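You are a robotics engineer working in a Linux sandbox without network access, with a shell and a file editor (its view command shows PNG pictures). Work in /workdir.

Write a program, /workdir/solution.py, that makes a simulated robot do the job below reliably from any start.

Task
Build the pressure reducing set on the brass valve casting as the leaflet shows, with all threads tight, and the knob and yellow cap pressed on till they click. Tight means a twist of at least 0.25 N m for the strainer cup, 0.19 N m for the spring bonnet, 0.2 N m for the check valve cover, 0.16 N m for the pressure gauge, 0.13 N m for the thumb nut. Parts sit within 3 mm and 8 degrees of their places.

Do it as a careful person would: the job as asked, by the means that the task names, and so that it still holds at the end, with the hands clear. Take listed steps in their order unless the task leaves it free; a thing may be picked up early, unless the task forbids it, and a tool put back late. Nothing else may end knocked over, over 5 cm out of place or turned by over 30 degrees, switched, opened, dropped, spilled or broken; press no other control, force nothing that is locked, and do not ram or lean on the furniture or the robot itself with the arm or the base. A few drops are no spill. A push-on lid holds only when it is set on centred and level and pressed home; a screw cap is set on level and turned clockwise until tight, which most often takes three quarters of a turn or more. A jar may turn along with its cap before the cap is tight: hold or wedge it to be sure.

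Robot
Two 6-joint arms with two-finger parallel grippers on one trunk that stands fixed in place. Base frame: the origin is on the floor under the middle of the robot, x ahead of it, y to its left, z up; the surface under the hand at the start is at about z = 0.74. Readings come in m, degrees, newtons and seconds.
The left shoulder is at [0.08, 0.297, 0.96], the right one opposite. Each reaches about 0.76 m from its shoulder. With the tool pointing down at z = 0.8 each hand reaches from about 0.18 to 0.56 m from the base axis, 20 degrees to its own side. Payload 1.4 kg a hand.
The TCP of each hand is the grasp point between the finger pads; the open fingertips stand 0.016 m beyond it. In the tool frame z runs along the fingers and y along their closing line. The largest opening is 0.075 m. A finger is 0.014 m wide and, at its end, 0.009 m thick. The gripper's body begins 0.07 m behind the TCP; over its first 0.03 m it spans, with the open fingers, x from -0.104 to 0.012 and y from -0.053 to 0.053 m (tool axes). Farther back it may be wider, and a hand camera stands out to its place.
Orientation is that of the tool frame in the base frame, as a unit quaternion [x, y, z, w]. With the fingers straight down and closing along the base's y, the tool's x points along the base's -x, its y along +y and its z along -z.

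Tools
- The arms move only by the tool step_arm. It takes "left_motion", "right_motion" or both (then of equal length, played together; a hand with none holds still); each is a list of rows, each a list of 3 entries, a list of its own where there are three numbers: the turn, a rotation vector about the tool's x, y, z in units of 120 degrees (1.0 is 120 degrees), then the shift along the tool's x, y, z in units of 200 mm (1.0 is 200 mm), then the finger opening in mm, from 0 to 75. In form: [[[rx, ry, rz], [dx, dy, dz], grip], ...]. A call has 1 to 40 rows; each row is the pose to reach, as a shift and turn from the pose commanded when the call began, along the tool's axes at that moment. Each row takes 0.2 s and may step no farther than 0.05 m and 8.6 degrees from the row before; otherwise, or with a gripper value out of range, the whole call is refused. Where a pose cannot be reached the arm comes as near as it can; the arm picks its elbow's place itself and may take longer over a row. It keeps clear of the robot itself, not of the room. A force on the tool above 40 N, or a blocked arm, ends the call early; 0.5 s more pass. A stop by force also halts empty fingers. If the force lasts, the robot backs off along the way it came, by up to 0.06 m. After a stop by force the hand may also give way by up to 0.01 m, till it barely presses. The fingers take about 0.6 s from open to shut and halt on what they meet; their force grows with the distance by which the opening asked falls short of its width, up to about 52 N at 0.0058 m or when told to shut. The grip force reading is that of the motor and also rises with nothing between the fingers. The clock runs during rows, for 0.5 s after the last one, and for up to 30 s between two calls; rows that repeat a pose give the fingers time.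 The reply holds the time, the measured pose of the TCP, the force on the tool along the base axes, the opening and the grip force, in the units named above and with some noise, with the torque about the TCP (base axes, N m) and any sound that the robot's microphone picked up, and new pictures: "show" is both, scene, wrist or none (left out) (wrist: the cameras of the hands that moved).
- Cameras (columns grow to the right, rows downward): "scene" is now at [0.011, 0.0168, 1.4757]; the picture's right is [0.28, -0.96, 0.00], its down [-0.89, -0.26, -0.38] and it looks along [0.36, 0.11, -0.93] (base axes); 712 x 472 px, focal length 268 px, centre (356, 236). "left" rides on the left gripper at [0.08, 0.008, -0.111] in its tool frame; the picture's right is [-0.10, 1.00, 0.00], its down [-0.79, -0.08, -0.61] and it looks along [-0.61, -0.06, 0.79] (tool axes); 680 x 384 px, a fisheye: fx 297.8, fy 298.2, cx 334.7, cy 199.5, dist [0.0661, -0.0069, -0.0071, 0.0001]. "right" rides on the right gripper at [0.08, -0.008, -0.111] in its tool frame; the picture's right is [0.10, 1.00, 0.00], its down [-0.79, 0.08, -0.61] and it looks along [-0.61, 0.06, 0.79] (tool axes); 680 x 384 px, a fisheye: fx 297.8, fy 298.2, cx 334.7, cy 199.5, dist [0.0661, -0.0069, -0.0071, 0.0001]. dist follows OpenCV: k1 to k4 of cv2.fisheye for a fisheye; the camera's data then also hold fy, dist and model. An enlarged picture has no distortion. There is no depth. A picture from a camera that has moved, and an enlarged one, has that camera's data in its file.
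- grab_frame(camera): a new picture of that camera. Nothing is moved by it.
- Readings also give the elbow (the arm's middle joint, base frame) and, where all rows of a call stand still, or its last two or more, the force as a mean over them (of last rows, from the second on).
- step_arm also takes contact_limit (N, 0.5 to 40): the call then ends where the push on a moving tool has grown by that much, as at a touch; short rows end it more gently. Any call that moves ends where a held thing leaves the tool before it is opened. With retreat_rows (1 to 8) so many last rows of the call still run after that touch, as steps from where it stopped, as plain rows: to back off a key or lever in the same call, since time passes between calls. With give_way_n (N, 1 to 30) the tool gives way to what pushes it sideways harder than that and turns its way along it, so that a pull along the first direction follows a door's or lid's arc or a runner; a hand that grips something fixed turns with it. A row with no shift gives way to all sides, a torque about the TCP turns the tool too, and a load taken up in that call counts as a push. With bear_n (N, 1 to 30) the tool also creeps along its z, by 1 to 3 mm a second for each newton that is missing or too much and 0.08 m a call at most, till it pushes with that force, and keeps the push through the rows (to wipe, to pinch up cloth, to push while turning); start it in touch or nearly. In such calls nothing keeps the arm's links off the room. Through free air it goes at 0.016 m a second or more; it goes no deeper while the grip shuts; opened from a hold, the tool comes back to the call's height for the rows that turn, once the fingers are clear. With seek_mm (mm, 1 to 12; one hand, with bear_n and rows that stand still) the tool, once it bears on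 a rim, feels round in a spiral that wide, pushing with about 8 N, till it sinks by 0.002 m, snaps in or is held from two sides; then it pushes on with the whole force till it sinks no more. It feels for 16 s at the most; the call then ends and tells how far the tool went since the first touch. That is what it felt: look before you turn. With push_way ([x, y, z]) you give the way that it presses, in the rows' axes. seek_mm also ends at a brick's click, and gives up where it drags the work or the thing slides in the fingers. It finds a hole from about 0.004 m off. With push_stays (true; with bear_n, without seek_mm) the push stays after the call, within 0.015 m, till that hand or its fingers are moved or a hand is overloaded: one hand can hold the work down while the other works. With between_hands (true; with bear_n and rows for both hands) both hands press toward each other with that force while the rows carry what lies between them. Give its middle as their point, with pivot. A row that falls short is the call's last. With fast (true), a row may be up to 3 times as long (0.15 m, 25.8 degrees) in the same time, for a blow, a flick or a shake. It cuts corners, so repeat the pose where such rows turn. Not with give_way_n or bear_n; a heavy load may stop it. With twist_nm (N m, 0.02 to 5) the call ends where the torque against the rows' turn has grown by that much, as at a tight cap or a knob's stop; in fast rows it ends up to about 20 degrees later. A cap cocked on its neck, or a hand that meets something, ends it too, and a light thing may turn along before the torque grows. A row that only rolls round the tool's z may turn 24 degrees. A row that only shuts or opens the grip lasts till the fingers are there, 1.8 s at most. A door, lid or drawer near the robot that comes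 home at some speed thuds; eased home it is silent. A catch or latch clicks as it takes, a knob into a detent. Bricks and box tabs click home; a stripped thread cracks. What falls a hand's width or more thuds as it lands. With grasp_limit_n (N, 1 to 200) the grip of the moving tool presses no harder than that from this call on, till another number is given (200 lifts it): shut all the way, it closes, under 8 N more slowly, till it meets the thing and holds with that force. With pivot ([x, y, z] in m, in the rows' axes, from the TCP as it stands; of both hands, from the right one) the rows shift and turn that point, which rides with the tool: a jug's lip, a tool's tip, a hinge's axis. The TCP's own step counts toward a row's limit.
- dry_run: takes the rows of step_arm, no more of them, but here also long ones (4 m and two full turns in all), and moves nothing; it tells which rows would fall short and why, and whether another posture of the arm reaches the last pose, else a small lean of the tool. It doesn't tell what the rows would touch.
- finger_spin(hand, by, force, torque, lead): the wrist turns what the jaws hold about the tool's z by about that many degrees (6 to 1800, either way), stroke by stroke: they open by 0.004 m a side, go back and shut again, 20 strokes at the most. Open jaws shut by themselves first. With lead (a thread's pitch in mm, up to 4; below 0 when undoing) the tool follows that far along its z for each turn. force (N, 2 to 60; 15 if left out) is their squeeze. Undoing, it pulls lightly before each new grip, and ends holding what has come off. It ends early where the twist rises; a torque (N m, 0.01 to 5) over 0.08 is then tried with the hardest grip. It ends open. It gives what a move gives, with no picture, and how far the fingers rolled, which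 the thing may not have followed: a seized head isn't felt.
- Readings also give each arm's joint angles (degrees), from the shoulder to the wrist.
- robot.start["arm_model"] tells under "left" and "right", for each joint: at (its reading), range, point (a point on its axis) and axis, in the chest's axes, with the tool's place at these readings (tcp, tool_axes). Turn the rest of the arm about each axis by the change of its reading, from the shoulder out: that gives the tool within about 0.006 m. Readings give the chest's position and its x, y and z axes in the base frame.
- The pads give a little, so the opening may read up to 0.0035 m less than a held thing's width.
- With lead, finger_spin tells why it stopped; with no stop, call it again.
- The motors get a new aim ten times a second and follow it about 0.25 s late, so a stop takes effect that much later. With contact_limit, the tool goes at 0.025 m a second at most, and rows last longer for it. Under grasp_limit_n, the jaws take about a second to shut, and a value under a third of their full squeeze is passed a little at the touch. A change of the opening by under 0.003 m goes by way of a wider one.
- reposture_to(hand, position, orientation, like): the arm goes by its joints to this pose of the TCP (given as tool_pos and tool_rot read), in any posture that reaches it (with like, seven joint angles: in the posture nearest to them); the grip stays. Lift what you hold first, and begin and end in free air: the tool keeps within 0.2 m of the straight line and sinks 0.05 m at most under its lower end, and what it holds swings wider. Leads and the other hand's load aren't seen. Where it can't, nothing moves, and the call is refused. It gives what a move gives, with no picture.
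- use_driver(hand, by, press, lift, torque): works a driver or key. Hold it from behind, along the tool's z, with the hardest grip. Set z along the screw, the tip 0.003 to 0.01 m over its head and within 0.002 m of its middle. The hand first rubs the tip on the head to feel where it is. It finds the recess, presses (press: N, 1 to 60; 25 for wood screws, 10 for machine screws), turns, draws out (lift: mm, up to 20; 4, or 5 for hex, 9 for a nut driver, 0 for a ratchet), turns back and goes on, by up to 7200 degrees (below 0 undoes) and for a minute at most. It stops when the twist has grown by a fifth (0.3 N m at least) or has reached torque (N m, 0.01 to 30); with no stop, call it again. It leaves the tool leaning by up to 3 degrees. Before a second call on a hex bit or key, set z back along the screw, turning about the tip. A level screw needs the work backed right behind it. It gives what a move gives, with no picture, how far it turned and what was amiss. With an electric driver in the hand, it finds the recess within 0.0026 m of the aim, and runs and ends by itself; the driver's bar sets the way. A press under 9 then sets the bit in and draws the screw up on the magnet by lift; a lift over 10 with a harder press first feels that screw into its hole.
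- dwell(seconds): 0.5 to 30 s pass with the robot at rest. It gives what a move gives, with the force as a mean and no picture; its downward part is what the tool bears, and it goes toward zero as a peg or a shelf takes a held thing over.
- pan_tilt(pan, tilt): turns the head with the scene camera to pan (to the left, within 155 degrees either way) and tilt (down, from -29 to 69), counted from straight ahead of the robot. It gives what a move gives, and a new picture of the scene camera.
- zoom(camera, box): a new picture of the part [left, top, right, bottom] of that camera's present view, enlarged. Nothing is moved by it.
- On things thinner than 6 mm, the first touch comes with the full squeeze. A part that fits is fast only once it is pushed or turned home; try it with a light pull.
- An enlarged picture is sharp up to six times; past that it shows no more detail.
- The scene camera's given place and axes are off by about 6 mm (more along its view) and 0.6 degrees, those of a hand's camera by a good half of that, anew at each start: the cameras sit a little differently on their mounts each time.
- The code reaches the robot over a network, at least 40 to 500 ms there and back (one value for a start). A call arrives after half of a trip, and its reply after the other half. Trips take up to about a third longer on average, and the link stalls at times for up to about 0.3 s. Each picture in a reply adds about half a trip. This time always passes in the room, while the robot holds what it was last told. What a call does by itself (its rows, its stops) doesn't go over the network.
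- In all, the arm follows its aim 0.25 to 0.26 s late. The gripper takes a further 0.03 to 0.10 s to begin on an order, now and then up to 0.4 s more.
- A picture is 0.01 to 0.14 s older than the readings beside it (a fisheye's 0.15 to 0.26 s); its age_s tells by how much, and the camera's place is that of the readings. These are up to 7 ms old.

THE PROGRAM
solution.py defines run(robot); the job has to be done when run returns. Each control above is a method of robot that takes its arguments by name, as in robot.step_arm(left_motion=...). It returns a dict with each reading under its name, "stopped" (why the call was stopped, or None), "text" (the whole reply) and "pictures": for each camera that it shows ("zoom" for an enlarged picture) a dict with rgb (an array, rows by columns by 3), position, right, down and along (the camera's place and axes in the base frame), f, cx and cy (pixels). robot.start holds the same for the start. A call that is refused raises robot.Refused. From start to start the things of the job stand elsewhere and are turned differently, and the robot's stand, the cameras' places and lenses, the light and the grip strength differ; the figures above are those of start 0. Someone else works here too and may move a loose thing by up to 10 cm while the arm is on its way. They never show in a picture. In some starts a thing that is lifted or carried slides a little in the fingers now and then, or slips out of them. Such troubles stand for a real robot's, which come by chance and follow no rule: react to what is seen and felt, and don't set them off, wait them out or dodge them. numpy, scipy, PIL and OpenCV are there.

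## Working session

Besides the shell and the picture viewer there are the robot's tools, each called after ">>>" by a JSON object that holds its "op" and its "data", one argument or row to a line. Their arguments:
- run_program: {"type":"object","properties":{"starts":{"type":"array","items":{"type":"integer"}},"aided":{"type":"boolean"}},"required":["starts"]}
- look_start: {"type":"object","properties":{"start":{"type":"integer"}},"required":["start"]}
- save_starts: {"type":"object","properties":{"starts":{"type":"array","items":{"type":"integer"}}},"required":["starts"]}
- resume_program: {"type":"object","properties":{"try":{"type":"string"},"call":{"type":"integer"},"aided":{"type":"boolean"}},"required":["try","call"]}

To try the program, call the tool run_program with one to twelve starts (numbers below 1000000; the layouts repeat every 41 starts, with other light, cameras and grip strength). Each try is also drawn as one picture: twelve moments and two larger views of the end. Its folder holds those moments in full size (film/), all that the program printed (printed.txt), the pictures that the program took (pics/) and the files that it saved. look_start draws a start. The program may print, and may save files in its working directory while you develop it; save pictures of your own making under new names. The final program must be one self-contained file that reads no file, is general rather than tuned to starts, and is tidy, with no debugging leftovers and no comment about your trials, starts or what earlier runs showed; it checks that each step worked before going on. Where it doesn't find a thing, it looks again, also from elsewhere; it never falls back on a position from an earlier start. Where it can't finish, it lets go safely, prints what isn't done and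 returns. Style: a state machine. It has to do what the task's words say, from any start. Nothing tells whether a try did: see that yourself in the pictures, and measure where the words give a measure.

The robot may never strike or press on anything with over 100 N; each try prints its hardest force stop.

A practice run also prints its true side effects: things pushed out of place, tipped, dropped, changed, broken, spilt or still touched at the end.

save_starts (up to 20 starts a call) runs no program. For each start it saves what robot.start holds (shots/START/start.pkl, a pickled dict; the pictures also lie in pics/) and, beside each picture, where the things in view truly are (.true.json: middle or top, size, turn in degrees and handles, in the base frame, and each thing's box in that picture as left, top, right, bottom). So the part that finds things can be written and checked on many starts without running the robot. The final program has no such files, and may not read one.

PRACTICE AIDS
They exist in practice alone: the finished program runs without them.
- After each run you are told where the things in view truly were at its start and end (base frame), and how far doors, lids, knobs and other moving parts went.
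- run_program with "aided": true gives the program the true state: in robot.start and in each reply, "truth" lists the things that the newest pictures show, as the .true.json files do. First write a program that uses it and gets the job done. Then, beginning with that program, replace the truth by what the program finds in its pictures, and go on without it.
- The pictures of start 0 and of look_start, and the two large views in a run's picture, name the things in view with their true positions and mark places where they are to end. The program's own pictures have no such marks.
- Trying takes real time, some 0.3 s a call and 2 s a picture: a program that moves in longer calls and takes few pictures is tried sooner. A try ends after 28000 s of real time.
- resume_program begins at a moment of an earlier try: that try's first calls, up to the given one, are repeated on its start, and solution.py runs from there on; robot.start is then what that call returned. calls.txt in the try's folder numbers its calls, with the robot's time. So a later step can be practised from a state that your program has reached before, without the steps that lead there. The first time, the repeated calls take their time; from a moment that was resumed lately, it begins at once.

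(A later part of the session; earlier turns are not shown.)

```bash
cd /workdir && ls && wc -l src/* dev/*
```

```text
build.py
dev
mont.py
pics
runs
shots
solution.py
src
start0
tmp
    257 src/a_geom.py
    197 src/b_bench.py
    315 src/c_arm.py
    250 src/d_shapes.py
    122 src/e_kit.py
     43 src/f_hand.py
    214 src/g_plan.py
     77 src/h_rig.py
     65 src/j_scene.py
    173 src/k_hands.py
    157 src/l_fit.py
     40 dev/base0.py
    287 dev/cal0.pkl
    652 dev/cal1.pkl
    378 dev/cal10.pkl
    347 dev/cal11.pkl
    344 dev/cal12.pkl
    239 dev/cal13.pkl
    288 dev/cal14.pkl
    245 dev/cal15.pkl
    352 dev/cal16.pkl
    218 dev/cal17.pkl
    232 dev/cal18.pkl
    194 dev/cal19.pkl
    329 dev/cal2.pkl
    333 dev/cal3.pkl
    312 dev/cal4.pkl
    246 dev/cal5.pkl
    329 dev/cal6.pkl
    222 dev/cal7.pkl
    277 dev/cal8.pkl
    340 dev/cal9.pkl
     17 dev/calls.py
     32 dev/dl.py
     36 dev/fake.py
     41 dev/h.py
     21 dev/m1.py
      8 dev/m2.py
     12 dev/m3.py
     12 dev/m4.py
     48 dev/m5.py
     10 dev/m6.py
     37 dev/m7.py
     25 dev/m8.py
     12 dev/n1.py
     17 dev/p0.py
      6 dev/show.py
      9 dev/t1.py
     35 dev/t10.py
     12 dev/t11.py
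     15 dev/t12.py
      8 dev/t13.py
     21 dev/t14.py
     13 dev/t15.py
     11 dev/t16.py
     13 dev/t17.py
     17 dev/t2.py
     20 dev/t3.py
     41 dev/t4.py
     28 dev/t5.py
     12 dev/t6.py
     10 dev/t7.py
     35 dev/t8.py
     15 dev/t9.py
     99 dev/vis0.py
    102 dev/x_asm.py
     47 dev/x_close.py
     20 dev/x_dry.py
     21 dev/x_fric.py
     19 dev/x_fric2.py
     13 dev/x_fric3.py
     17 dev/x_fric4.py
     19 dev/x_fric5.py
     30 dev/x_r.py
     25 dev/x_touch.py
   9135 total
```

```bash
cd /workdir && cat src/a_geom.py src/b_bench.py
```

```text
"""Builds the pressure reducing set on the brass valve casting."""
import heapq
import itertools
import re
from functools import cached_property, lru_cache, partial

import cv2
import numpy as np

cv2.setNumThreads(1)

MM = 0.001
DEG = np.pi / 180
UP = np.array([0.0, 0.0, 1.0])
TABLE_Z = 0.74
DOWN = np.diag([-1.0, 1.0, -1.0])


class Trouble(Exception):
    """A step did not work out; the state machine decides what comes next."""


# ---------------------------------------------------------------- geometry

def norm(v):
    return np.sqrt(np.sum(np.square(v), axis=-1))


def unit(v):
    v = np.asarray(v, float)
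    return v / (norm(v)[..., None] + 1e-12)


def cross(a, b):
    a, b = np.asarray(a), np.asarray(b)
    return np.stack([a[..., 1] * b[..., 2] - a[..., 2] * b[..., 1],
                     a[..., 2] * b[..., 0] - a[..., 0] * b[..., 2],
                     a[..., 0] * b[..., 1] - a[..., 1] * b[..., 0]], -1)


def rot(vector):
    return cv2.Rodrigues(np.asarray(vector, float))[0]


def rotvec(R):
    axis = np.array([R[2, 1] - R[1, 2], R[0, 2] - R[2, 0], R[1, 0] - R[0, 1]]) / 2
    sine, cosine = norm(axis), (np.trace(R) - 1) / 2
    if cosine < -0.99:
        return cv2.Rodrigues(R)[0].ravel()
    return axis * (np.arctan2(sine, cosine) / sine if sine > 1e-9 else 1.0)


def rot_z(angle):
    return rot(UP * angle)


def rot_between(a, b):
    """The smallest rotation that takes direction a to direction b."""
    axis = cross(a, b)
    if norm(axis) < 1e-9:
        return np.eye(3) if a @ b > 0 else rot(np.pi * across(a))
    return rot(unit(axis) * np.arctan2(norm(axis), a @ b))


def across(a):
    return unit(cross(a, [1.0, 0, 0] if abs(a[0]) < 0.8 else [0, 1.0, 0]))


def angle_between(a, b):
    return np.arctan2(norm(cross(a, b)), a @ b)


def heading(angle):
    return np.array([np.cos(angle), np.sin(angle), 0.0])


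def azimuth(v):
    return np.arctan2(v[1], v[0])


def wrap(angle):
    return (angle + np.pi) % (2 * np.pi) - np.pi


def at_height(point, z):
    return np.array([point[0], point[1], z])


def from_quaternion(q):
    q = unit(q)
    return rot(unit(q[:3]) * 2 * np.arctan2(norm(q[:3]), q[3]))


def to_quaternion(R):
    vector = rotvec(R)
    return np.r_[unit(vector) * np.sin(norm(vector) / 2), np.cos(norm(vector) / 2)]


def gauss_newton(residual, x, step, rounds=3):
    """Least squares by finite differences; gives the solution and its information matrix."""
    for _ in range(rounds):
        r = residual(x)
        J = np.stack([(residual(x + d) - r) / s for d, s in zip(np.diag(step), step)], 1)
        info = J.T @ J
        x = x - np.linalg.solve(info, J.T @ r)
    return x, info


# ---------------------------------------------------------------- pictures

class View:
    """A picture with the pose and lens of the camera that took it."""

    def __init__(self, picture):
        self.rgb = np.ascontiguousarray(picture["rgb"])
        self.p = np.array(picture["position"], float)
        u, _, vt = np.linalg.svd(np.array([picture[k] for k in ("right", "down", "along")], float).T)
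        self.R = u @ vt
        self.f = np.array([picture["f"], picture.get("fy", picture["f"])], float)
        self.centre = np.array([picture["cx"], picture["cy"]], float)
        self.dist = np.array(picture["dist"]) if picture.get("model") == "fisheye" else None
        self.size = np.array(self.rgb.shape[1::-1])
        self.cache = {}

    def posed(self, p, R):
        other = object.__new__(View)
        other.__dict__.update(self.__dict__, p=p, R=R)
        return other

    def _stretch(self, angle):
        k, a2 = self.dist, angle * angle
        return 1 + a2 * (k[0] + a2 * (k[1] + a2 * (k[2] + a2 * k[3])))

    def project(self, points):
        d = (points - self.p) @ self.R
        if self.dist is None:
            return self.centre + self.f * d[..., :2] / np.maximum(d[..., 2:], 1e-6)
        r = norm(d[..., :2]) + 1e-12
        angle = np.minimum(np.arctan2(r, d[..., 2]), 1.5)
        return self.centre + self.f * d[..., :2] * (angle * self._stretch(angle) / r)[..., None]

    def ray(self, pixels):
        xy = (np.asarray(pixels, float) - self.centre) / self.f
        if self.dist is None:
            return unit(np.concatenate([xy, np.ones_like(xy[..., :1])], -1)) @ self.R.T
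        r = norm(xy)[..., None] + 1e-12
        angle = r
        for _ in range(8):
            angle = r / self._stretch(angle)
        return np.concatenate([xy / r * np.sin(angle), np.cos(angle)], -1) @ self.R.T

    def on_plane(self, pixels, z):
        return hit_plane(self.p, self.ray(pixels), z)

    def shows(self, pixels, margin=0):
        return np.all((pixels >= margin) & (pixels <= self.size - 1 - margin), axis=-1)

    def scale(self, point):
        """Pixels per metre at that point."""
        d = point - self.p
        return self.f[0] / (norm(d) if self.dist is not None else max(d @ self.R[:, 2], 1e-3))


def hit_plane(origin, rays, z):
    return origin + rays * ((z - origin[2]) / np.minimum(rays[..., 2:], -1e-6))


def sample(image, pixels):
    """Bilinear samples at an array of pixels; zero outside the picture."""
    flat = np.asarray(pixels, np.float32).reshape(-1, 2)
    count = len(flat)
    flat = np.concatenate([flat, np.zeros((-count % 256 + 256, 2), np.float32)]).reshape(-1, 256, 2)
    values = cv2.remap(image, flat, None, cv2.INTER_LINEAR)
    return values.reshape(-1, *image.shape[2:])[:count].reshape(pixels.shape[:-1] + image.shape[2:])


def blur(image, sigma):
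    return cv2.GaussianBlur(image, (0, 0), sigma)


def shrink(mask, size):
    return cv2.erode(mask.astype(np.uint8), np.ones((size, size), np.uint8)) > 0


def grow(mask, size):
    return cv2.dilate(mask.astype(np.uint8), cv2.getStructuringElement(cv2.MORPH_ELLIPSE, (size, size))) > 0


def tone(view, sigma):
    """The picture on a scale where edges weigh much the same in light and in shade."""
    sigma = max(0.6, round(sigma * 2) / 2)
    if ("tone", sigma) not in view.cache:
        view.cache["tone", sigma] = blur(np.sqrt(view.rgb.astype(np.float32) + 8), sigma)
    return view.cache["tone", sigma]


def find_edges(view, points, tangents, reach, usable=None):
    """Looks across each model edge for the picture's edge.

    Gives the edge pixels, their normals and their weights.
    """
    pixels = view.project(points)
    along = unit(view.project(points + 1e-4 * tangents) - pixels)
    normals = along[:, ::-1] * [1, -1]
    reach = max(reach * view.scale(points.mean(0)), 2.0)
    step = max(0.5, reach / 10)
    offsets = np.arange(-12, 13) * step
    line = pixels[:, None] + offsets[:, None] * normals[:, None]
    image = tone(view, 0.8 * step)
    strip = sum(sample(image, line + k * max(step, 1.2) * along[:, None]) for k in (-1, 0, 1)) / 3
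    slope = norm(strip[:, 2:] - strip[:, :-2]) * max(0.8 * step, 1.0) / step
    peak = (slope[:, 1:-1] >= slope[:, :-2]) & (slope[:, 1:-1] > slope[:, 2:])
    merit = peak * np.sqrt(slope[:, 1:-1]) * np.exp(-(offsets[2:-2] / reach) ** 2 * 1.5)
    best = merit.argmax(1) + 1
    before, top, after = (slope[np.arange(len(best)), best + k] for k in (-1, 0, 1))
    fraction = np.clip(0.5 * (before - after) / (before - 2 * top + after - 1e-9), -0.5, 0.5)
    found = pixels + (offsets[best + 1] + fraction * step)[:, None] * normals
    weight = np.clip((top - 0.15) / 0.6, 0, 1) * (merit.max(1) > 0) * view.shows(pixels, reach + 3)
    if usable is not None:
        weight = weight * usable(pixels)
    return found, normals, weight


def fit_edges(model, x, sigma, reaches, noise=0.4 * MM):
    """Moves the parameters x till the model's edges lie on the pictures' edges.

    model(x) gives a list of (place, tangents, usable), where place(x) gives a view and the
    edge points for parameters near x. sigma is how far each parameter may be from its first value.
    Gives the parameters, the share of edges that were met, and the parameters' deviations.
    """
    start, sigma = np.array(x, float), np.array(sigma, float)
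    x, steps = start, np.diag(np.minimum(sigma, 0.01) * 0.01)
    for reach in reaches:
        rows, gaps, weights = [], [], []
        for place, tangents, usable in model(x):
            view, points = place(x)
            if not len(points):
                continue
            found, normals, weight = find_edges(view, points, tangents, reach, usable)
            pixels, scale = view.project(points), view.scale(points.mean(0))
            moved = [place(x + d) for d in steps]
            rows.append(np.stack([np.sum((v.project(X) - pixels) * normals, 1) for v, X in moved], 1)
                        / np.diag(steps) / scale)
            gaps.append(np.sum((found - pixels) * normals, 1) / scale)
            seen = view.shows(pixels, 4) & (usable(pixels) > 0 if usable else True)
            weights.append(np.where(seen, weight, -1))
        if not rows:
            return x, 0.0, sigma
        J, gap, weight = np.concatenate(rows), np.concatenate(gaps), np.concatenate(weights)
        change = np.zeros(len(x))
        for width in (0.7, 0.4, 0.3, 0.3):
            w = np.maximum(weight, 0) / (1 + ((gap - J @ change) / (width * reach)) ** 2) ** 2 / noise ** 2
            info = (J.T * w) @ J + np.diag(sigma ** -2)
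            change = np.linalg.solve(info, (J.T * w) @ gap + (start - x) / sigma ** 2)
        x = x + change
    met = np.maximum(weight, 0) * np.exp(-((gap - J @ change) / (0.6 * reaches[-1])) ** 2)
    return x, met.sum() / max(np.sum(weight >= 0), 1), np.sqrt(np.diag(np.linalg.inv(info)))


# ---------------------------------------------------------------- the bench as the head camera sees it

BOARD_SIZE = np.array([0.264, 0.34])
BOARD_Z = 0.754
MAP_ORIGIN = np.array([0.10, -0.70])
MAP_SHAPE = (720, 1400)


def plane_grid(origin, shape, step, z):
    x, y = (np.arange(n, dtype=np.float32) * step + o for n, o in zip(shape, origin))
    return np.stack([*np.meshgrid(x, y, indexing="ij"), np.full(shape, z, np.float32)], -1)


def warp(image, view, grid):
    pixels = view.project(grid).astype(np.float32)
    return cv2.remap(image, pixels, None, cv2.INTER_LINEAR)


def mat_mask(rgb):
    r, g, b = np.moveaxis(blur(rgb, 1).astype(np.float32) + 1, -1, 0)
    return (g > 1.07 * r) & (g < 1.9 * r) & (g > 0.95 * b) & (g < 1.6 * b) & (g > 22)


def wood_mask(rgb):
    r, g, b = np.moveaxis(blur(rgb, 1).astype(np.float32) + 1, -1, 0)
    return (r > 0.995 * g) & (r > 1.22 * b) & (r < 1.7 * g) & (r > 70)


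class Board:
    """The kit board, whose known size also tells the head camera's height and tilt."""

    def __init__(self, centre, yaw):
        self.centre, self.yaw = at_height(centre, BOARD_Z), yaw

    def to_world(self, local):
        return self.centre + np.asarray(local) @ rot_z(self.yaw).T

    def outside(self, points):
        """Distance beyond the board's outline; negative over the board."""
        local = (points - self.centre) @ rot_z(self.yaw)
        return np.max(np.abs(local[..., :2]) - BOARD_SIZE / 2, axis=-1)

    def floor(self, points):
        return np.where(self.outside(points) < 0, BOARD_Z, TABLE_Z)


def outline_board(tiles):
    """The board's rough place: where a rectangle of its size holds most wood."""
    step = 2 * MM
    grid = plane_grid(MAP_ORIGIN, np.array(MAP_SHAPE) // 2, step, BOARD_Z)
    vote = np.zeros(grid.shape[:2], np.float32)
    for view in tiles:
        vote += warp(wood_mask(view.rgb).astype(np.float32) - mat_mask(view.rgb), view, grid)
    vote = np.clip(vote, -1, 1)
    middle = (vote.shape[1] / 2, vote.shape[0] / 2)
    best = (-np.inf,)
    for degrees in np.arange(-12, 12.5, 1.5):
        turn = cv2.getRotationMatrix2D(middle, -degrees, 1)
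        turned = cv2.warpAffine(vote, turn, vote.shape[::-1])
        inner, outer = (np.round(BOARD_SIZE[::-1] / step).astype(int) + k for k in (0, 8))
        score = (2 * cv2.boxFilter(turned, -1, tuple(inner), normalize=False)
                 - cv2.boxFilter(turned, -1, tuple(outer), normalize=False))
        _, top, _, where = cv2.minMaxLoc(score)
        if top > best[0]:
            column, row = cv2.invertAffineTransform(turn) @ [*where, 1]
            best = (top, MAP_ORIGIN + step * np.array([row, column]), degrees * DEG)
    if best[0] < 0.4 * np.prod(BOARD_SIZE / step):
        raise Trouble("the kit board was not found")
    return Board(*best[1:])


def fit_board(tiles):
    """Gives the board and the correction (rise, turn) of the head camera's pose."""
    rough = outline_board(tiles)
    eye = rot_z(-rough.yaw) @ (tiles[0].p - rough.centre)
    points, tangents = [], []
    for axis, sign in itertools.product((0, 1), (-1, 1)):
        line = np.zeros((70, 3))
        line[:, axis] = sign * BOARD_SIZE[axis] / 2
        line[:, 1 - axis] = np.linspace(-0.48, 0.48, 70) * BOARD_SIZE[1 - axis]
        if sign * (eye[axis] - line[0, axis]) > 0:
            line[:, 2] = TABLE_Z - BOARD_Z
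        points.append(line)
        tangents.append(np.tile(np.eye(3)[1 - axis], (70, 1)))
    points, tangents = np.concatenate(points), np.concatenate(tangents)
    entries = []
    for view in tiles:
        seen = view.shows(view.project(rough.to_world(points)), 25)
        rgb = view.rgb.astype(np.float32) + 4
        warmth = np.clip(110 + 600 * np.log(rgb[..., :1] / rgb[..., 1:2]), 0, 120)
        warm = view.posed(view.p, view.R)
        warm.rgb, warm.cache = np.repeat(warmth, 3, 2), {}

        def place(x, warm=warm, local=points[seen]):
            board = Board(rough.centre[:2] + x[:2], rough.yaw + x[2])
            return warm.posed(warm.p + UP * x[3], rot([x[4], x[5], 0]) @ warm.R), board.to_world(local)

        entries.append((place, tangents[seen] @ rot_z(rough.yaw).T, None))
    x, share, _ = fit_edges(lambda x: entries, np.zeros(6), [0.03, 0.03, 0.05, 0.01, 0.01, 0.01],
                            np.array([12, 8, 5, 3, 2, 1.2, 1.0]) * MM)
    if share < 0.35:
        raise Trouble("the kit board's edges were not found")
    return Board(rough.centre[:2] + x[:2], rough.yaw + x[2]), x[3], rot([x[4], x[5], 0])


def mat_texture(view, grid):
    """The fine mottling of the bench mat on a 1 mm grid, and where the mat is seen."""
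    if "mottle" not in view.cache:
        light = np.log(view.rgb.astype(np.float32) @ np.float32([0.3, 0.55, 0.15]) + 4)
        view.cache["mottle"] = np.dstack([blur(light, 0.6), shrink(mat_mask(view.rgb), 5)])
    light, seen = np.moveaxis(warp(view.cache["mottle"], view, grid), -1, 0)
    seen = (seen > 0.99).astype(np.float32)
    fine, wide = (blur(light * seen, s) / (blur(seen, s) + 1e-4) for s in (1.3, 5))
    return np.clip(fine - wide, -0.05, 0.05) * seen, seen


class MatMap:
    """The mat's mottling, by which a hand camera tells where it truly is."""

    def __init__(self, tiles):
        self.grid = plane_grid(MAP_ORIGIN, MAP_SHAPE, MM, TABLE_Z)
        self.texture = np.zeros(MAP_SHAPE, np.float32)
        self.weight = np.zeros(MAP_SHAPE, np.float32)
        for view in tiles:
            self.add(view)

    def add(self, view):
        corners = view.on_plane(view.size * np.array([[0, 0], [0, 1], [1, 0], [1, 1]]), TABLE_Z)
        part = self.window(corners.min(0), corners.max(0))
        if min(self.weight[part].shape) < 10:
            return
        texture, seen = mat_texture(view, self.grid[part])
        del view.cache["mottle"]
        weight = np.minimum(cv2.distanceTransform(seen.astype(np.uint8), cv2.DIST_L2, 3), 20)
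        weight = np.maximum(weight - 2, 0)
        total = self.weight[part] + weight
        self.texture[part] = (self.texture[part] * self.weight[part] + texture * weight) / (total + 1e-6)
        self.weight[part] = total

    @staticmethod
    def window(low, high):
        first, last = (np.clip((p[:2] - MAP_ORIGIN) / MM, 0, MAP_SHAPE).astype(int) for p in (low, high))
        return slice(first[0], last[0]), slice(first[1], last[1])

    def match(self, view, search, half=16):
        """Patches of the mat: where the view's pose puts them, and where they are."""
        middle = view.on_plane([340, 130], TABLE_Z)
        span = np.clip(1.3 * (view.p[2] - TABLE_Z), 0.2, 0.32)
        part = self.window(middle - span, middle + span)
        grid = self.grid[part]
        if min(grid.shape[:2]) < 50:
            return np.zeros((2, 0, 3))
        texture, seen = mat_texture(view, grid)
        seen = shrink(seen, 5).astype(np.float32)
        texture *= seen
        full = cv2.blur(seen, (2 * half + 1,) * 2) > 0.7
        pitch = int(np.clip(np.sqrt(full.sum() / (60 if search > 10 else 160)), 9, 40))
        pairs, wide = [], half + search
        for i, j in np.argwhere(full[half:-half:pitch, half:-half:pitch]) * pitch + half:
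            a, b = i + part[0].start, j + part[1].start
            if min(a, b) < wide or a + wide >= MAP_SHAPE[0] or b + wide >= MAP_SHAPE[1]:
                continue
            score = cv2.matchTemplate(self.texture[a - wide:a + wide + 1, b - wide:b + wide + 1],
                                      texture[i - half:i + half + 1, j - half:j + half + 1],
                                      cv2.TM_CCOEFF_NORMED)
            _, top, _, (x, y) = cv2.minMaxLoc(score)
            if top < 0.5 or not (0 < x < 2 * search and 0 < y < 2 * search):
                continue
            dx, dy = (0.5 * (lo - hi) / (lo - 2 * top + hi - 1e-9)
                      for lo, hi in (score[y, x - 1:x + 2:2], score[y - 1:y + 2:2, x]))
            pairs.append((grid[i, j], grid[i, j] + MM * np.array([y + dy - search, x + dx - search, 0])))
        return np.array(pairs, float).reshape(-1, 2, 3).transpose(1, 0, 2)

    def locate(self, view, searches):
        """The view at its true pose and the information on that pose (shift, turn), or None."""
        for search in searches:
            seen, true = self.match(view, search)
            if len(seen) < 10:
                return None
            rays = seen - view.p
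            slant = np.clip(0.2 / norm(rays), 0.4, 1.0)
            gaps = (true - seen)[:, :2]
            support = np.sum(norm(gaps[:, None] - gaps) < 0.25 * search * MM, axis=1)
            x = np.r_[gaps[support.argmax()], 0, 0, 0, 0]

            def miss(x):
                return (hit_plane(view.p + x[:3], rays @ rot(x[3:]).T, TABLE_Z) - true)[:, :2]

            for width in np.array([0.3, 0.2, 0.1, 0.06]) * search * MM + 0.4 * MM:
                weight = slant / (1 + (norm(miss(x)) / width) ** 2) / (0.7 * MM)
                x, info = gauss_newton(
                    lambda x: np.r_[(miss(x) * weight[:, None]).ravel(), x / 0.05], x, np.full(6, 1e-5), 1)
            view = view.posed(view.p + x[:3], rot(x[3:]) @ view.R)
        good = norm(miss(x)) < 1.0 * MM
        return (view, info) if good.sum() >= max(10, 0.5 * len(good)) else None
```

```bash
cd /workdir && cat src/d_shapes.py src/e_kit.py
```

```text
# ---------------------------------------------------------------- shapes

class Lathe:
    """A body of revolution about z.

    Each loop lists its corners anticlockwise as (radius, height) in mm; a third entry gives
    the colour from that corner on. A smooth body shows no edges but its outline.
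    """

    CELL, MARGIN = 0.5 * MM, 30 * MM

    def __init__(self, *loops, smooth=False):
        self.smooth, self.colours, starts, ends, self.before = smooth, [], [], [], []
        for loop in loops:
            self.before += list(len(starts) + np.roll(np.arange(len(loop)), 1))
            for corner, following in zip(loop, loop[1:] + loop[:1]):
                self.colours.append(corner[2] if len(corner) > 2 else self.colours[-1])
                starts.append(corner[:2])
                ends.append(following[:2])
        self.starts, self.ends = np.array(starts) * MM, np.array(ends) * MM
        self.normals = unit((self.ends - self.starts)[:, ::-1] * [1, -1])
        self.faces = np.flatnonzero(self.starts[:, 0] + self.ends[:, 0] > 0)

    @cached_property
    def field(self):
        radius, height = self.starts.max(0) + self.MARGIN
        grid = np.stack(np.meshgrid(np.arange(0, radius, self.CELL) + 1e-7,
                                    np.arange(-self.MARGIN, height, self.CELL) + 1e-7), -1)
        nearest, inside = np.inf, False
        for a, b in zip(self.starts[self.faces], self.ends[self.faces]):
            along = np.clip((grid - a) @ (b - a) / np.sum((b - a) ** 2), 0, 1)
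            nearest = np.minimum(nearest, norm(grid - a - along[..., None] * (b - a)))
            share = (grid[..., 1] - a[1]) / (b[1] - a[1] + 1e-15)
            inside = inside ^ ((share >= 0) & (share < 1) & (a[0] + share * (b[0] - a[0]) > grid[..., 0]))
        return np.minimum(np.where(inside, -nearest, nearest) - self.MARGIN, 0).astype(np.float32)

    def distance(self, points):
        cells = np.stack([np.hypot(points[..., 0], points[..., 1]), points[..., 2] + self.MARGIN], -1)
        return sample(self.field, cells / self.CELL) + self.MARGIN

    @staticmethod
    def swept(corner, angles):
        r, h, angles = np.broadcast_arrays(corner[..., 0], corner[..., 1], angles)
        return np.stack([r * np.cos(angles), r * np.sin(angles), h], -1)

    def edges(self, eye, spacing):
        points, tangents = [], []
        for k in self.faces:
            a, b, normal = self.starts[k], self.ends[k], self.normals[k]
            if a[0] > 0:
                angles = np.linspace(0, 2 * np.pi, max(8, int(2 * np.pi * a[0] / spacing)), endpoint=False)
                ring = self.swept(a, angles + k)
                one, other = (np.sum(self.swept(n, angles + k) * (eye - ring), 1) > 0
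                              for n in (normal, self.normals[self.before[k]]))
                seen = one ^ other if self.smooth else one | other
                points.append(ring[seen])
                tangents.append(cross(UP, ring[seen]) / a[0])
            count = int(norm(b - a) / spacing)
            if count and normal[0] > 0.1:
                cosine = (a[0] - normal[1] * (eye[2] - a[1]) / normal[0]) / (norm(eye[:2]) + 1e-9)
                line = a + (b - a) * (np.arange(count)[:, None] + 0.5) / count
                for angle in (azimuth(eye) + np.array([-1, 1]) * np.arccos(cosine) if abs(cosine) < 1 else ()):
                    points.append(self.swept(line, angle))
                    tangents.append(np.tile(self.swept(unit(b - a), angle), (count, 1)))
        return np.concatenate(points), np.concatenate(tangents)

    def skin(self, spacing):
        points, normals, colours = [], [], []
        for k in self.faces:
            a, b = self.starts[k], self.ends[k]
            count = int(np.pi * (a[0] + b[0]) * norm(b - a) / spacing ** 2 + 0.5)
            share, angles = (np.arange(count) + 0.5) / max(count, 1), np.arange(count) * 2.399963
            if abs(b[0] - a[0]) > 1e-6:
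                share = (np.sqrt(a[0] ** 2 + share * (b[0] ** 2 - a[0] ** 2)) - a[0]) / (b[0] - a[0])
            points.append(self.swept(a + share[:, None] * (b - a), angles))
            normals.append(self.swept(self.normals[k], angles))
            colours += [self.colours[k]] * count
        return np.concatenate(points), np.concatenate(normals), np.array(colours, int)


class Block:
    """A box between two corners, given in mm."""

    def __init__(self, low, high, colour):
        self.middle, self.half = (np.add(high, low) / 2 * MM, np.subtract(high, low) / 2 * MM)
        self.colour = colour

    def distance(self, points):
        beyond = np.abs(points - self.middle) - self.half
        return norm(np.maximum(beyond, 0)) + np.minimum(beyond.max(-1), 0)

    def steps(self, axis, spacing):
        count = max(1, int(2 * self.half[axis] / spacing))
        return ((np.arange(count) + 0.5) / count * 2 - 1)[:, None] * self.half[axis] * np.eye(3)[axis]

    def edges(self, eye, spacing):
        points, tangents = [], []
        for axis, *signs in itertools.product(range(3), (-1, 1), (-1, 1)):
            corner = np.insert(signs, axis, 0)
            if np.any(corner * (eye - self.middle) > self.half):
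                points.append(self.middle + corner * self.half + self.steps(axis, spacing))
                tangents.append(np.tile(np.eye(3)[axis], (len(points[-1]), 1)))
        return np.concatenate(points), np.concatenate(tangents)

    def skin(self, spacing):
        points, normals = [], []
        for axis, sign in itertools.product(range(3), (-1, 1)):
            normal = sign * np.eye(3)[axis]
            face = self.steps(axis - 1, spacing)[:, None] + self.steps(axis - 2, spacing)
            points.append(self.middle + normal * self.half + face.reshape(-1, 3))
            normals.append(np.tile(normal, (len(points[-1]), 1)))
        points = np.concatenate(points)
        return points, np.concatenate(normals), np.full(len(points), self.colour)


class Hull:
    """A convex solid, given by its corners in mm; it only hides things."""

    def __init__(self, corners):
        self.corners = np.array(corners, float) * MM
        planes = []
        for a, b, c in itertools.combinations(self.corners, 3):
            for normal in unit(cross(b - a, c - a) * [[1e6], [-1e6]]):
                if norm(normal) > 0.9 and np.max((self.corners - a) @ normal) < 1e-7:
                    planes.append([*normal, -normal @ a])
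        self.planes = np.unique(np.round(planes, 5), axis=0)

    def distance(self, points):
        return np.max(points @ self.planes[:, :3].T + self.planes[:, 3], -1)


class Group:
    """Shapes joined rigidly; each piece is a shape, or a shape with its place and turn."""

    def __init__(self, *pieces):
        self.pieces = [Solid(*piece) if isinstance(piece, tuple) else Solid(piece) for piece in pieces]

    def distance(self, points):
        return np.min([piece.distance(points) for piece in self.pieces], 0)

    def edges(self, eye, spacing):
        return tuple(map(np.concatenate, zip(*[piece.all_edges(eye, spacing) for piece in self.pieces])))

    def skin(self, spacing):
        return tuple(map(np.concatenate, zip(*[piece.skin(spacing) for piece in self.pieces])))


@lru_cache(maxsize=None)
def skin_of(shape, spacing):
    points, normals, colours = shape.skin(spacing)
    outside = shape.distance(points) > -0.2 * MM
    return points[outside], normals[outside], colours[outside]


@lru_cache(maxsize=None)
def ball_of(shape):
    points = shape.corners if isinstance(shape, Hull) else skin_of(shape, 3 * MM)[0]
    middle = (points.min(0) + points.max(0)) / 2
    return middle, norm(points - middle).max() + 2 * MM


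class Solid:
    """A shape at a pose."""

    def __init__(self, shape, p=(0, 0, 0), R=np.eye(3)):
        self.shape, self.p, self.R = shape, np.array(p, float), R

    @property
    def axis(self):
        return self.R[:, 2]

    @property
    def middle(self):
        return self.at(ball_of(self.shape)[0])

    @property
    def size(self):
        return ball_of(self.shape)[1]

    def at(self, local):
        return self.p + np.asarray(local) @ self.R.T

    def local(self, points):
        return (points - self.p) @ self.R

    def carried(self, p, R):
        """The solid after it was given relative to a frame, and that frame is at this pose."""
        return Solid(self.shape, p + R @ self.p, R @ self.R)

    def relative(self, p, R):
        return Solid(self.shape, R.T @ (self.p - p), R.T @ self.R)

    def distance(self, points):
        return self.shape.distance(self.local(points))

    def all_edges(self, eye, spacing):
        points, tangents = self.shape.edges(self.local(eye), spacing)
        return self.at(points), tangents @ self.R.T

    def skin(self, spacing):
        points, normals, colours = skin_of(self.shape, spacing)
        return self.at(points), normals @ self.R.T, colours

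    def hides(self, points, eye, margin=-0.15 * MM):
        """Which of the points lie behind this solid."""
        rays, middle, size = unit(eye - points), self.middle, self.size + max(margin, 0)
        along = np.sum((middle - points) * rays, 1)
        half = np.sqrt(np.maximum(size ** 2 - norm(middle - points) ** 2 + along ** 2, 0))
        near = (half > 0) & (along + half > 0)
        hidden = np.zeros(len(points), bool)
        if near.any():
            first, last = np.maximum(along - half, 0)[near], (along + half)[near]
            depths = first[:, None] + (last - first)[:, None] * np.linspace(0.1, 1, 24) ** 1.7
            hidden[near] = self.distance(points[near, None] + depths[..., None] * rays[near, None]).min(1) < margin
        return hidden

    def edges(self, eye, spacing, others=()):
        """The edges that can be seen from the eye, and their tangents."""
        points, tangents = self.all_edges(eye, spacing)
        seen = ~self.hides(points, eye) & (self.distance(points) > -0.2 * MM)
        for other in others:
            seen[seen] = ~other.hides(points[seen], eye, 0.5 * MM)
        return points[seen], tangents[seen]


def refine(solid, views, shift, turn, reaches, others=(), frame=np.eye(3)):
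    """Fits a solid's pose to the pictures' edges.

    shift and turn tell how far the pose may be off, along and about the frame's axes.
    Gives the solid, and the share of its edges that were met.
    """
    middle = solid.middle

    def posed(x):
        R = rot(frame @ x[3:])
        return Solid(solid.shape, middle + frame @ x[:3] + R @ (solid.p - middle), R @ solid.R)

    def model(x):
        now, entries = posed(x), []
        for view in views:
            points, tangents = now.edges(view.p, max(1.2 * MM, now.size / 50), others)
            entries.append((lambda x, view=view, local=now.local(points): (view, posed(x).at(local)),
                            tangents, None))
        return entries

    sigma = np.maximum(np.r_[np.broadcast_to(shift, 3), np.broadcast_to(turn, 3)], 1e-6)
    x, share, _ = fit_edges(model, np.zeros(6), sigma, np.array(reaches) * MM)
    return posed(x), share


# ---------------------------------------------------------------- the kit

MAT, WOOD, BRASS, BLACK, WHITE, GREY, STEEL, BLUE, GREEN, YELLOW, ORANGE, RED, CLEAR = range(13)
ALONG_X = rot([0, np.pi / 2, 0])


def ring(inner, outer, height, colour):
    return Lathe([(inner, 0, colour), (outer, 0), (outer, height), (inner, height)])


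def coil(height):
    return [(11.7 + 1.5 * np.cos(a), height + 1.5 * np.sin(a), GREEN) for a in np.arange(8) * np.pi / 4]


SHAPES = {
    "cup seal": ring(18, 21.5, 3.6, BLACK),
    "strainer mesh": Lathe([(9.3, 0, WHITE), (11.6, 0), (11.6, 5.3, GREY), (11.6, 54.7, WHITE), (11.6, 60),
                            (9.3, 60, BLACK)]),
    "strainer cup": Lathe([(18, 0, BLACK), (21.6, 0), (21.6, 14), (19.3, 14, CLEAR), (19.3, 55), (16.5, 61), (0, 61),
                           (0, 57), (15.5, 57), (15.5, 14, BLACK), (18, 14)]),
    "reducer cartridge": Lathe([(0, 0, BLUE), (11, 0), (11, 16), (6, 16, BRASS), (6, 31.7), (4.8, 33), (0, 33)]),
    "diaphragm": Lathe([(6.4, 0, BLACK), (18, 0), (18, 3), (10, 3, STEEL), (10, 12.3), (9, 13.2), (6.4, 13.2)]),
    "slip ring": ring(14.6, 17.9, 10, WHITE),
    "coil spring": Lathe(*[coil(h) for h in np.linspace(1.5, 38.5, 7)], smooth=True),
    "spring plate": Lathe([(0, 0, BRASS), (9.2, 0), (9.2, 6), (13.6, 6), (13.6, 9), (6, 9), (6, 18), (5, 19), (0, 19)]),
    "spring bonnet": Lathe([(22.5, 0, BLACK), (25.3, 0), (25.3, 16.7), (23.5, 18.8), (18.3, 18.8), (18.3, 60.4),
                            (17, 62), (8, 62, BRASS), (8, 71.7), (6.8, 73), (0, 73), (0, 58, BLACK), (14.5, 58),
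                            (14.5, 14), (22.5, 14)]),
    "setting knob": Lathe([(8.3, 0, GREEN), (17, 0), (17, 15.9), (15, 18), (0, 18), (0, 10), (8.3, 10)]),
    "fibre washer": ring(13.3, 16.5, 3.2, ORANGE),
    "check valve": Lathe([(0, 0, WHITE), (10, 0), (10, 22), (7, 22, GREY), (7, 35.4), (0, 35.4)]),
    "check valve cover": Lathe([(13.5, 0, BRASS), (16.5, 0), (16.5, 11.4), (15.5, 12.5), (10.9, 12.5), (10.9, 21),
                                (12.6, 21), (12.6, 26), (11.9, 27.4), (0, 27.4), (0, 23), (8, 23), (8, 10),
                                (13.5, 10)]),
    "pressure gauge": Lathe([(0, 0, BRASS), (6.6, 0), (6.6, 14), (9.6, 14), (9.6, 23, BLACK), (18.5, 23), (20.3, 24.2),
                             (20.3, 41), (18.4, 42, WHITE), (0, 42)]),
    "test point cap": Lathe([(5.2, 0, YELLOW), (8.1, 0), (8.1, 15.5), (7, 17), (0, 17), (0, 11), (5.2, 11)]),
    "thumb nut": Lathe([(3.5, 0, BRASS), (6, 0), (6, 4.8), (9.4, 4.8), (9.4, 13.8), (3.5, 13.8)]),
    "stop lever": Group(Block((-8.9, -7.4, 0), (-4.85, 7.4, 8), STEEL), Block((4.85, -7.4, 0), (8.9, 7.4, 8), STEEL),
                        Block((-4.85, -7.4, 0), (4.85, -3.5, 8), STEEL), Block((-4.85, 3.5, 0), (4.85, 7.4, 8), STEEL),
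                        Block((8.9, -7.4, 4.5), (24, 7.4, 8), STEEL), Block((24, -8.3, 2), (55.5, 8.3, 11.5), RED)),
}

PORTS = {"stem": -113, "strainer": -57, "reducer": 3, "check": 57, "test": 88, "gauge": 122}


def port(name, *profile):
    return Lathe([(0, 14, BRASS), *profile]), (PORTS[name] * MM, 0, 0)


CASTING = Group(
    port("stem", (17, 14), (19.5, 25), (10, 39), (10, 47.3), (3, 47.3), (3, 64.3), (1.9, 65.4), (0, 65.4)),
    port("strainer", (19, 14), (22, 30), (22, 42.2), (17.4, 42.2), (17.4, 54.5), (16.5, 55.5), (13.8, 55.5),
         (12.5, 54.2), (12.5, 37), (0, 37)),
    port("reducer", (21, 14), (24, 30), (24, 53.6), (21.4, 53.6), (21.4, 64.3), (20.6, 65.2), (19.2, 65.2),
         (18.4, 64.2), (18.4, 53.4), (12.8, 53.4), (11.8, 52.4), (11.8, 37), (0, 37)),
    port("check", (14, 14), (16.3, 30), (16.3, 50), (12.9, 50), (12.9, 60.7), (12.1, 61.5), (11.4, 61.5), (10.3, 60.4),
         (10.3, 37), (0, 37)),
    port("test", (8.4, 14), (8.4, 45), (4.6, 45), (4.6, 54.2), (3.6, 55.4), (0, 55.4)),
    port("gauge", (10.4, 14), (10.4, 51.5), (8.1, 51.5), (6.8, 50.4), (6.8, 37), (0, 37)),
    (Lathe([(0, 0, BRASS), (12.8, 0), (12.8, 13), (19.3, 13), (19.3, 25), (16.3, 25), (16.3, 299), (19.3, 299),
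            (19.3, 311), (12.8, 311), (12.8, 324), (0, 324)]), (-0.161, 0, 0.0215), ALONG_X),
    *[Block((s - 10.3, -36, 0), (s + 10.3, 36, 6), BRASS) for s in (-57, 97)],
    Block((-117.4, -3.1, 47), (-108.6, 3.1, 55), BRASS), Block((-147, -4.3, 38), (-140, 4.3, 49), BRASS))


class Kind:
    """What is known of a part; heights are in mm above the casting's feet.

    seat: where its foot ends up. mouth: where its foot can first catch on something.
    start: where its foot is when it is let go, or when turning or pressing begins.
    tip: how far above its foot the fingertips hold it for fitting. fix: how it is made fast.
    """

    def __init__(self, name, port, seat, start, mouth, tip, fix=None, torque=0.0, either_way=False):
        self.name, self.shape, self.port = name, SHAPES[name], PORTS[port] * MM
        self.seat, self.start, self.mouth, self.tip = seat * MM, start * MM, mouth * MM, tip * MM
        self.fix, self.torque, self.either_way = fix, torque, either_way
        self.round = isinstance(self.shape, Lathe)

    @cached_property
    def points(self):
        return skin_of(self.shape, 1.5 * MM)[0]

    @cached_property
    def height(self):
        return self.points[:, 2].max()

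    @cached_property
    def diameter(self):
        return 2 * self.points[:, 1].max()


KINDS = {kind.name: kind for kind in (
    Kind("cup seal", "strainer", 42, 43, 55.5, 0, either_way=True),
    Kind("strainer mesh", "strainer", 37, 38, 55.5, 38, either_way=True),
    Kind("strainer cup", "strainer", 46, 50.5, 55.5, 36, "screw", 0.25),
    Kind("reducer cartridge", "reducer", 37, 41, 53.5, 25),
    Kind("diaphragm", "reducer", 53, 60, 70, 6.5),
    Kind("slip ring", "reducer", 57, 60.5, 65, 5.5, either_way=True),
    Kind("coil spring", "reducer", 57, 58, 68, 22, either_way=True),
    Kind("spring plate", "reducer", 91, 91.5, 97, 10.5),
    Kind("spring bonnet", "reducer", 53, 57.7, 65, 40, "screw", 0.19),
    Kind("setting knob", "reducer", 115, 118, 126, 3, "click"),
    Kind("fibre washer", "check", 49, 50.5, 61.5, 0, either_way=True),
    Kind("check valve", "check", 37, 40, 61.5, 26),
    Kind("check valve cover", "check", 53, 57.3, 61.5, 4, "screw", 0.2),
    Kind("test point cap", "test", 44, 47, 55.4, 8, "click"),
    Kind("pressure gauge", "gauge", 40, 44, 51.5, 27, "screw", 0.16),
    Kind("stop lever", "stem", 47, 49, 65.6, 1),
    Kind("thumb nut", "stem", 55, 59.5, 65.6, 6, "screw", 0.13))}


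def peg(x, y, radius, height):
    return Solid(Lathe([(0, 0, WOOD), (radius, 0), (radius, height), (0, height)]), (x * MM, y * MM, 0))


PEGS = [peg(100, 140, 12, 10), peg(-38, 140, 19, 13), peg(-38, 70, 14, 10), peg(-38, -70, 14, 13),
        peg(30, 70, 14, 11), peg(100, -140, 11, 13),
        Solid(Block((-116, 14, 0), (-88, 26, 10), WOOD)), Solid(Block((-116, 62, 0), (-88, 69, 10), WOOD))]
```

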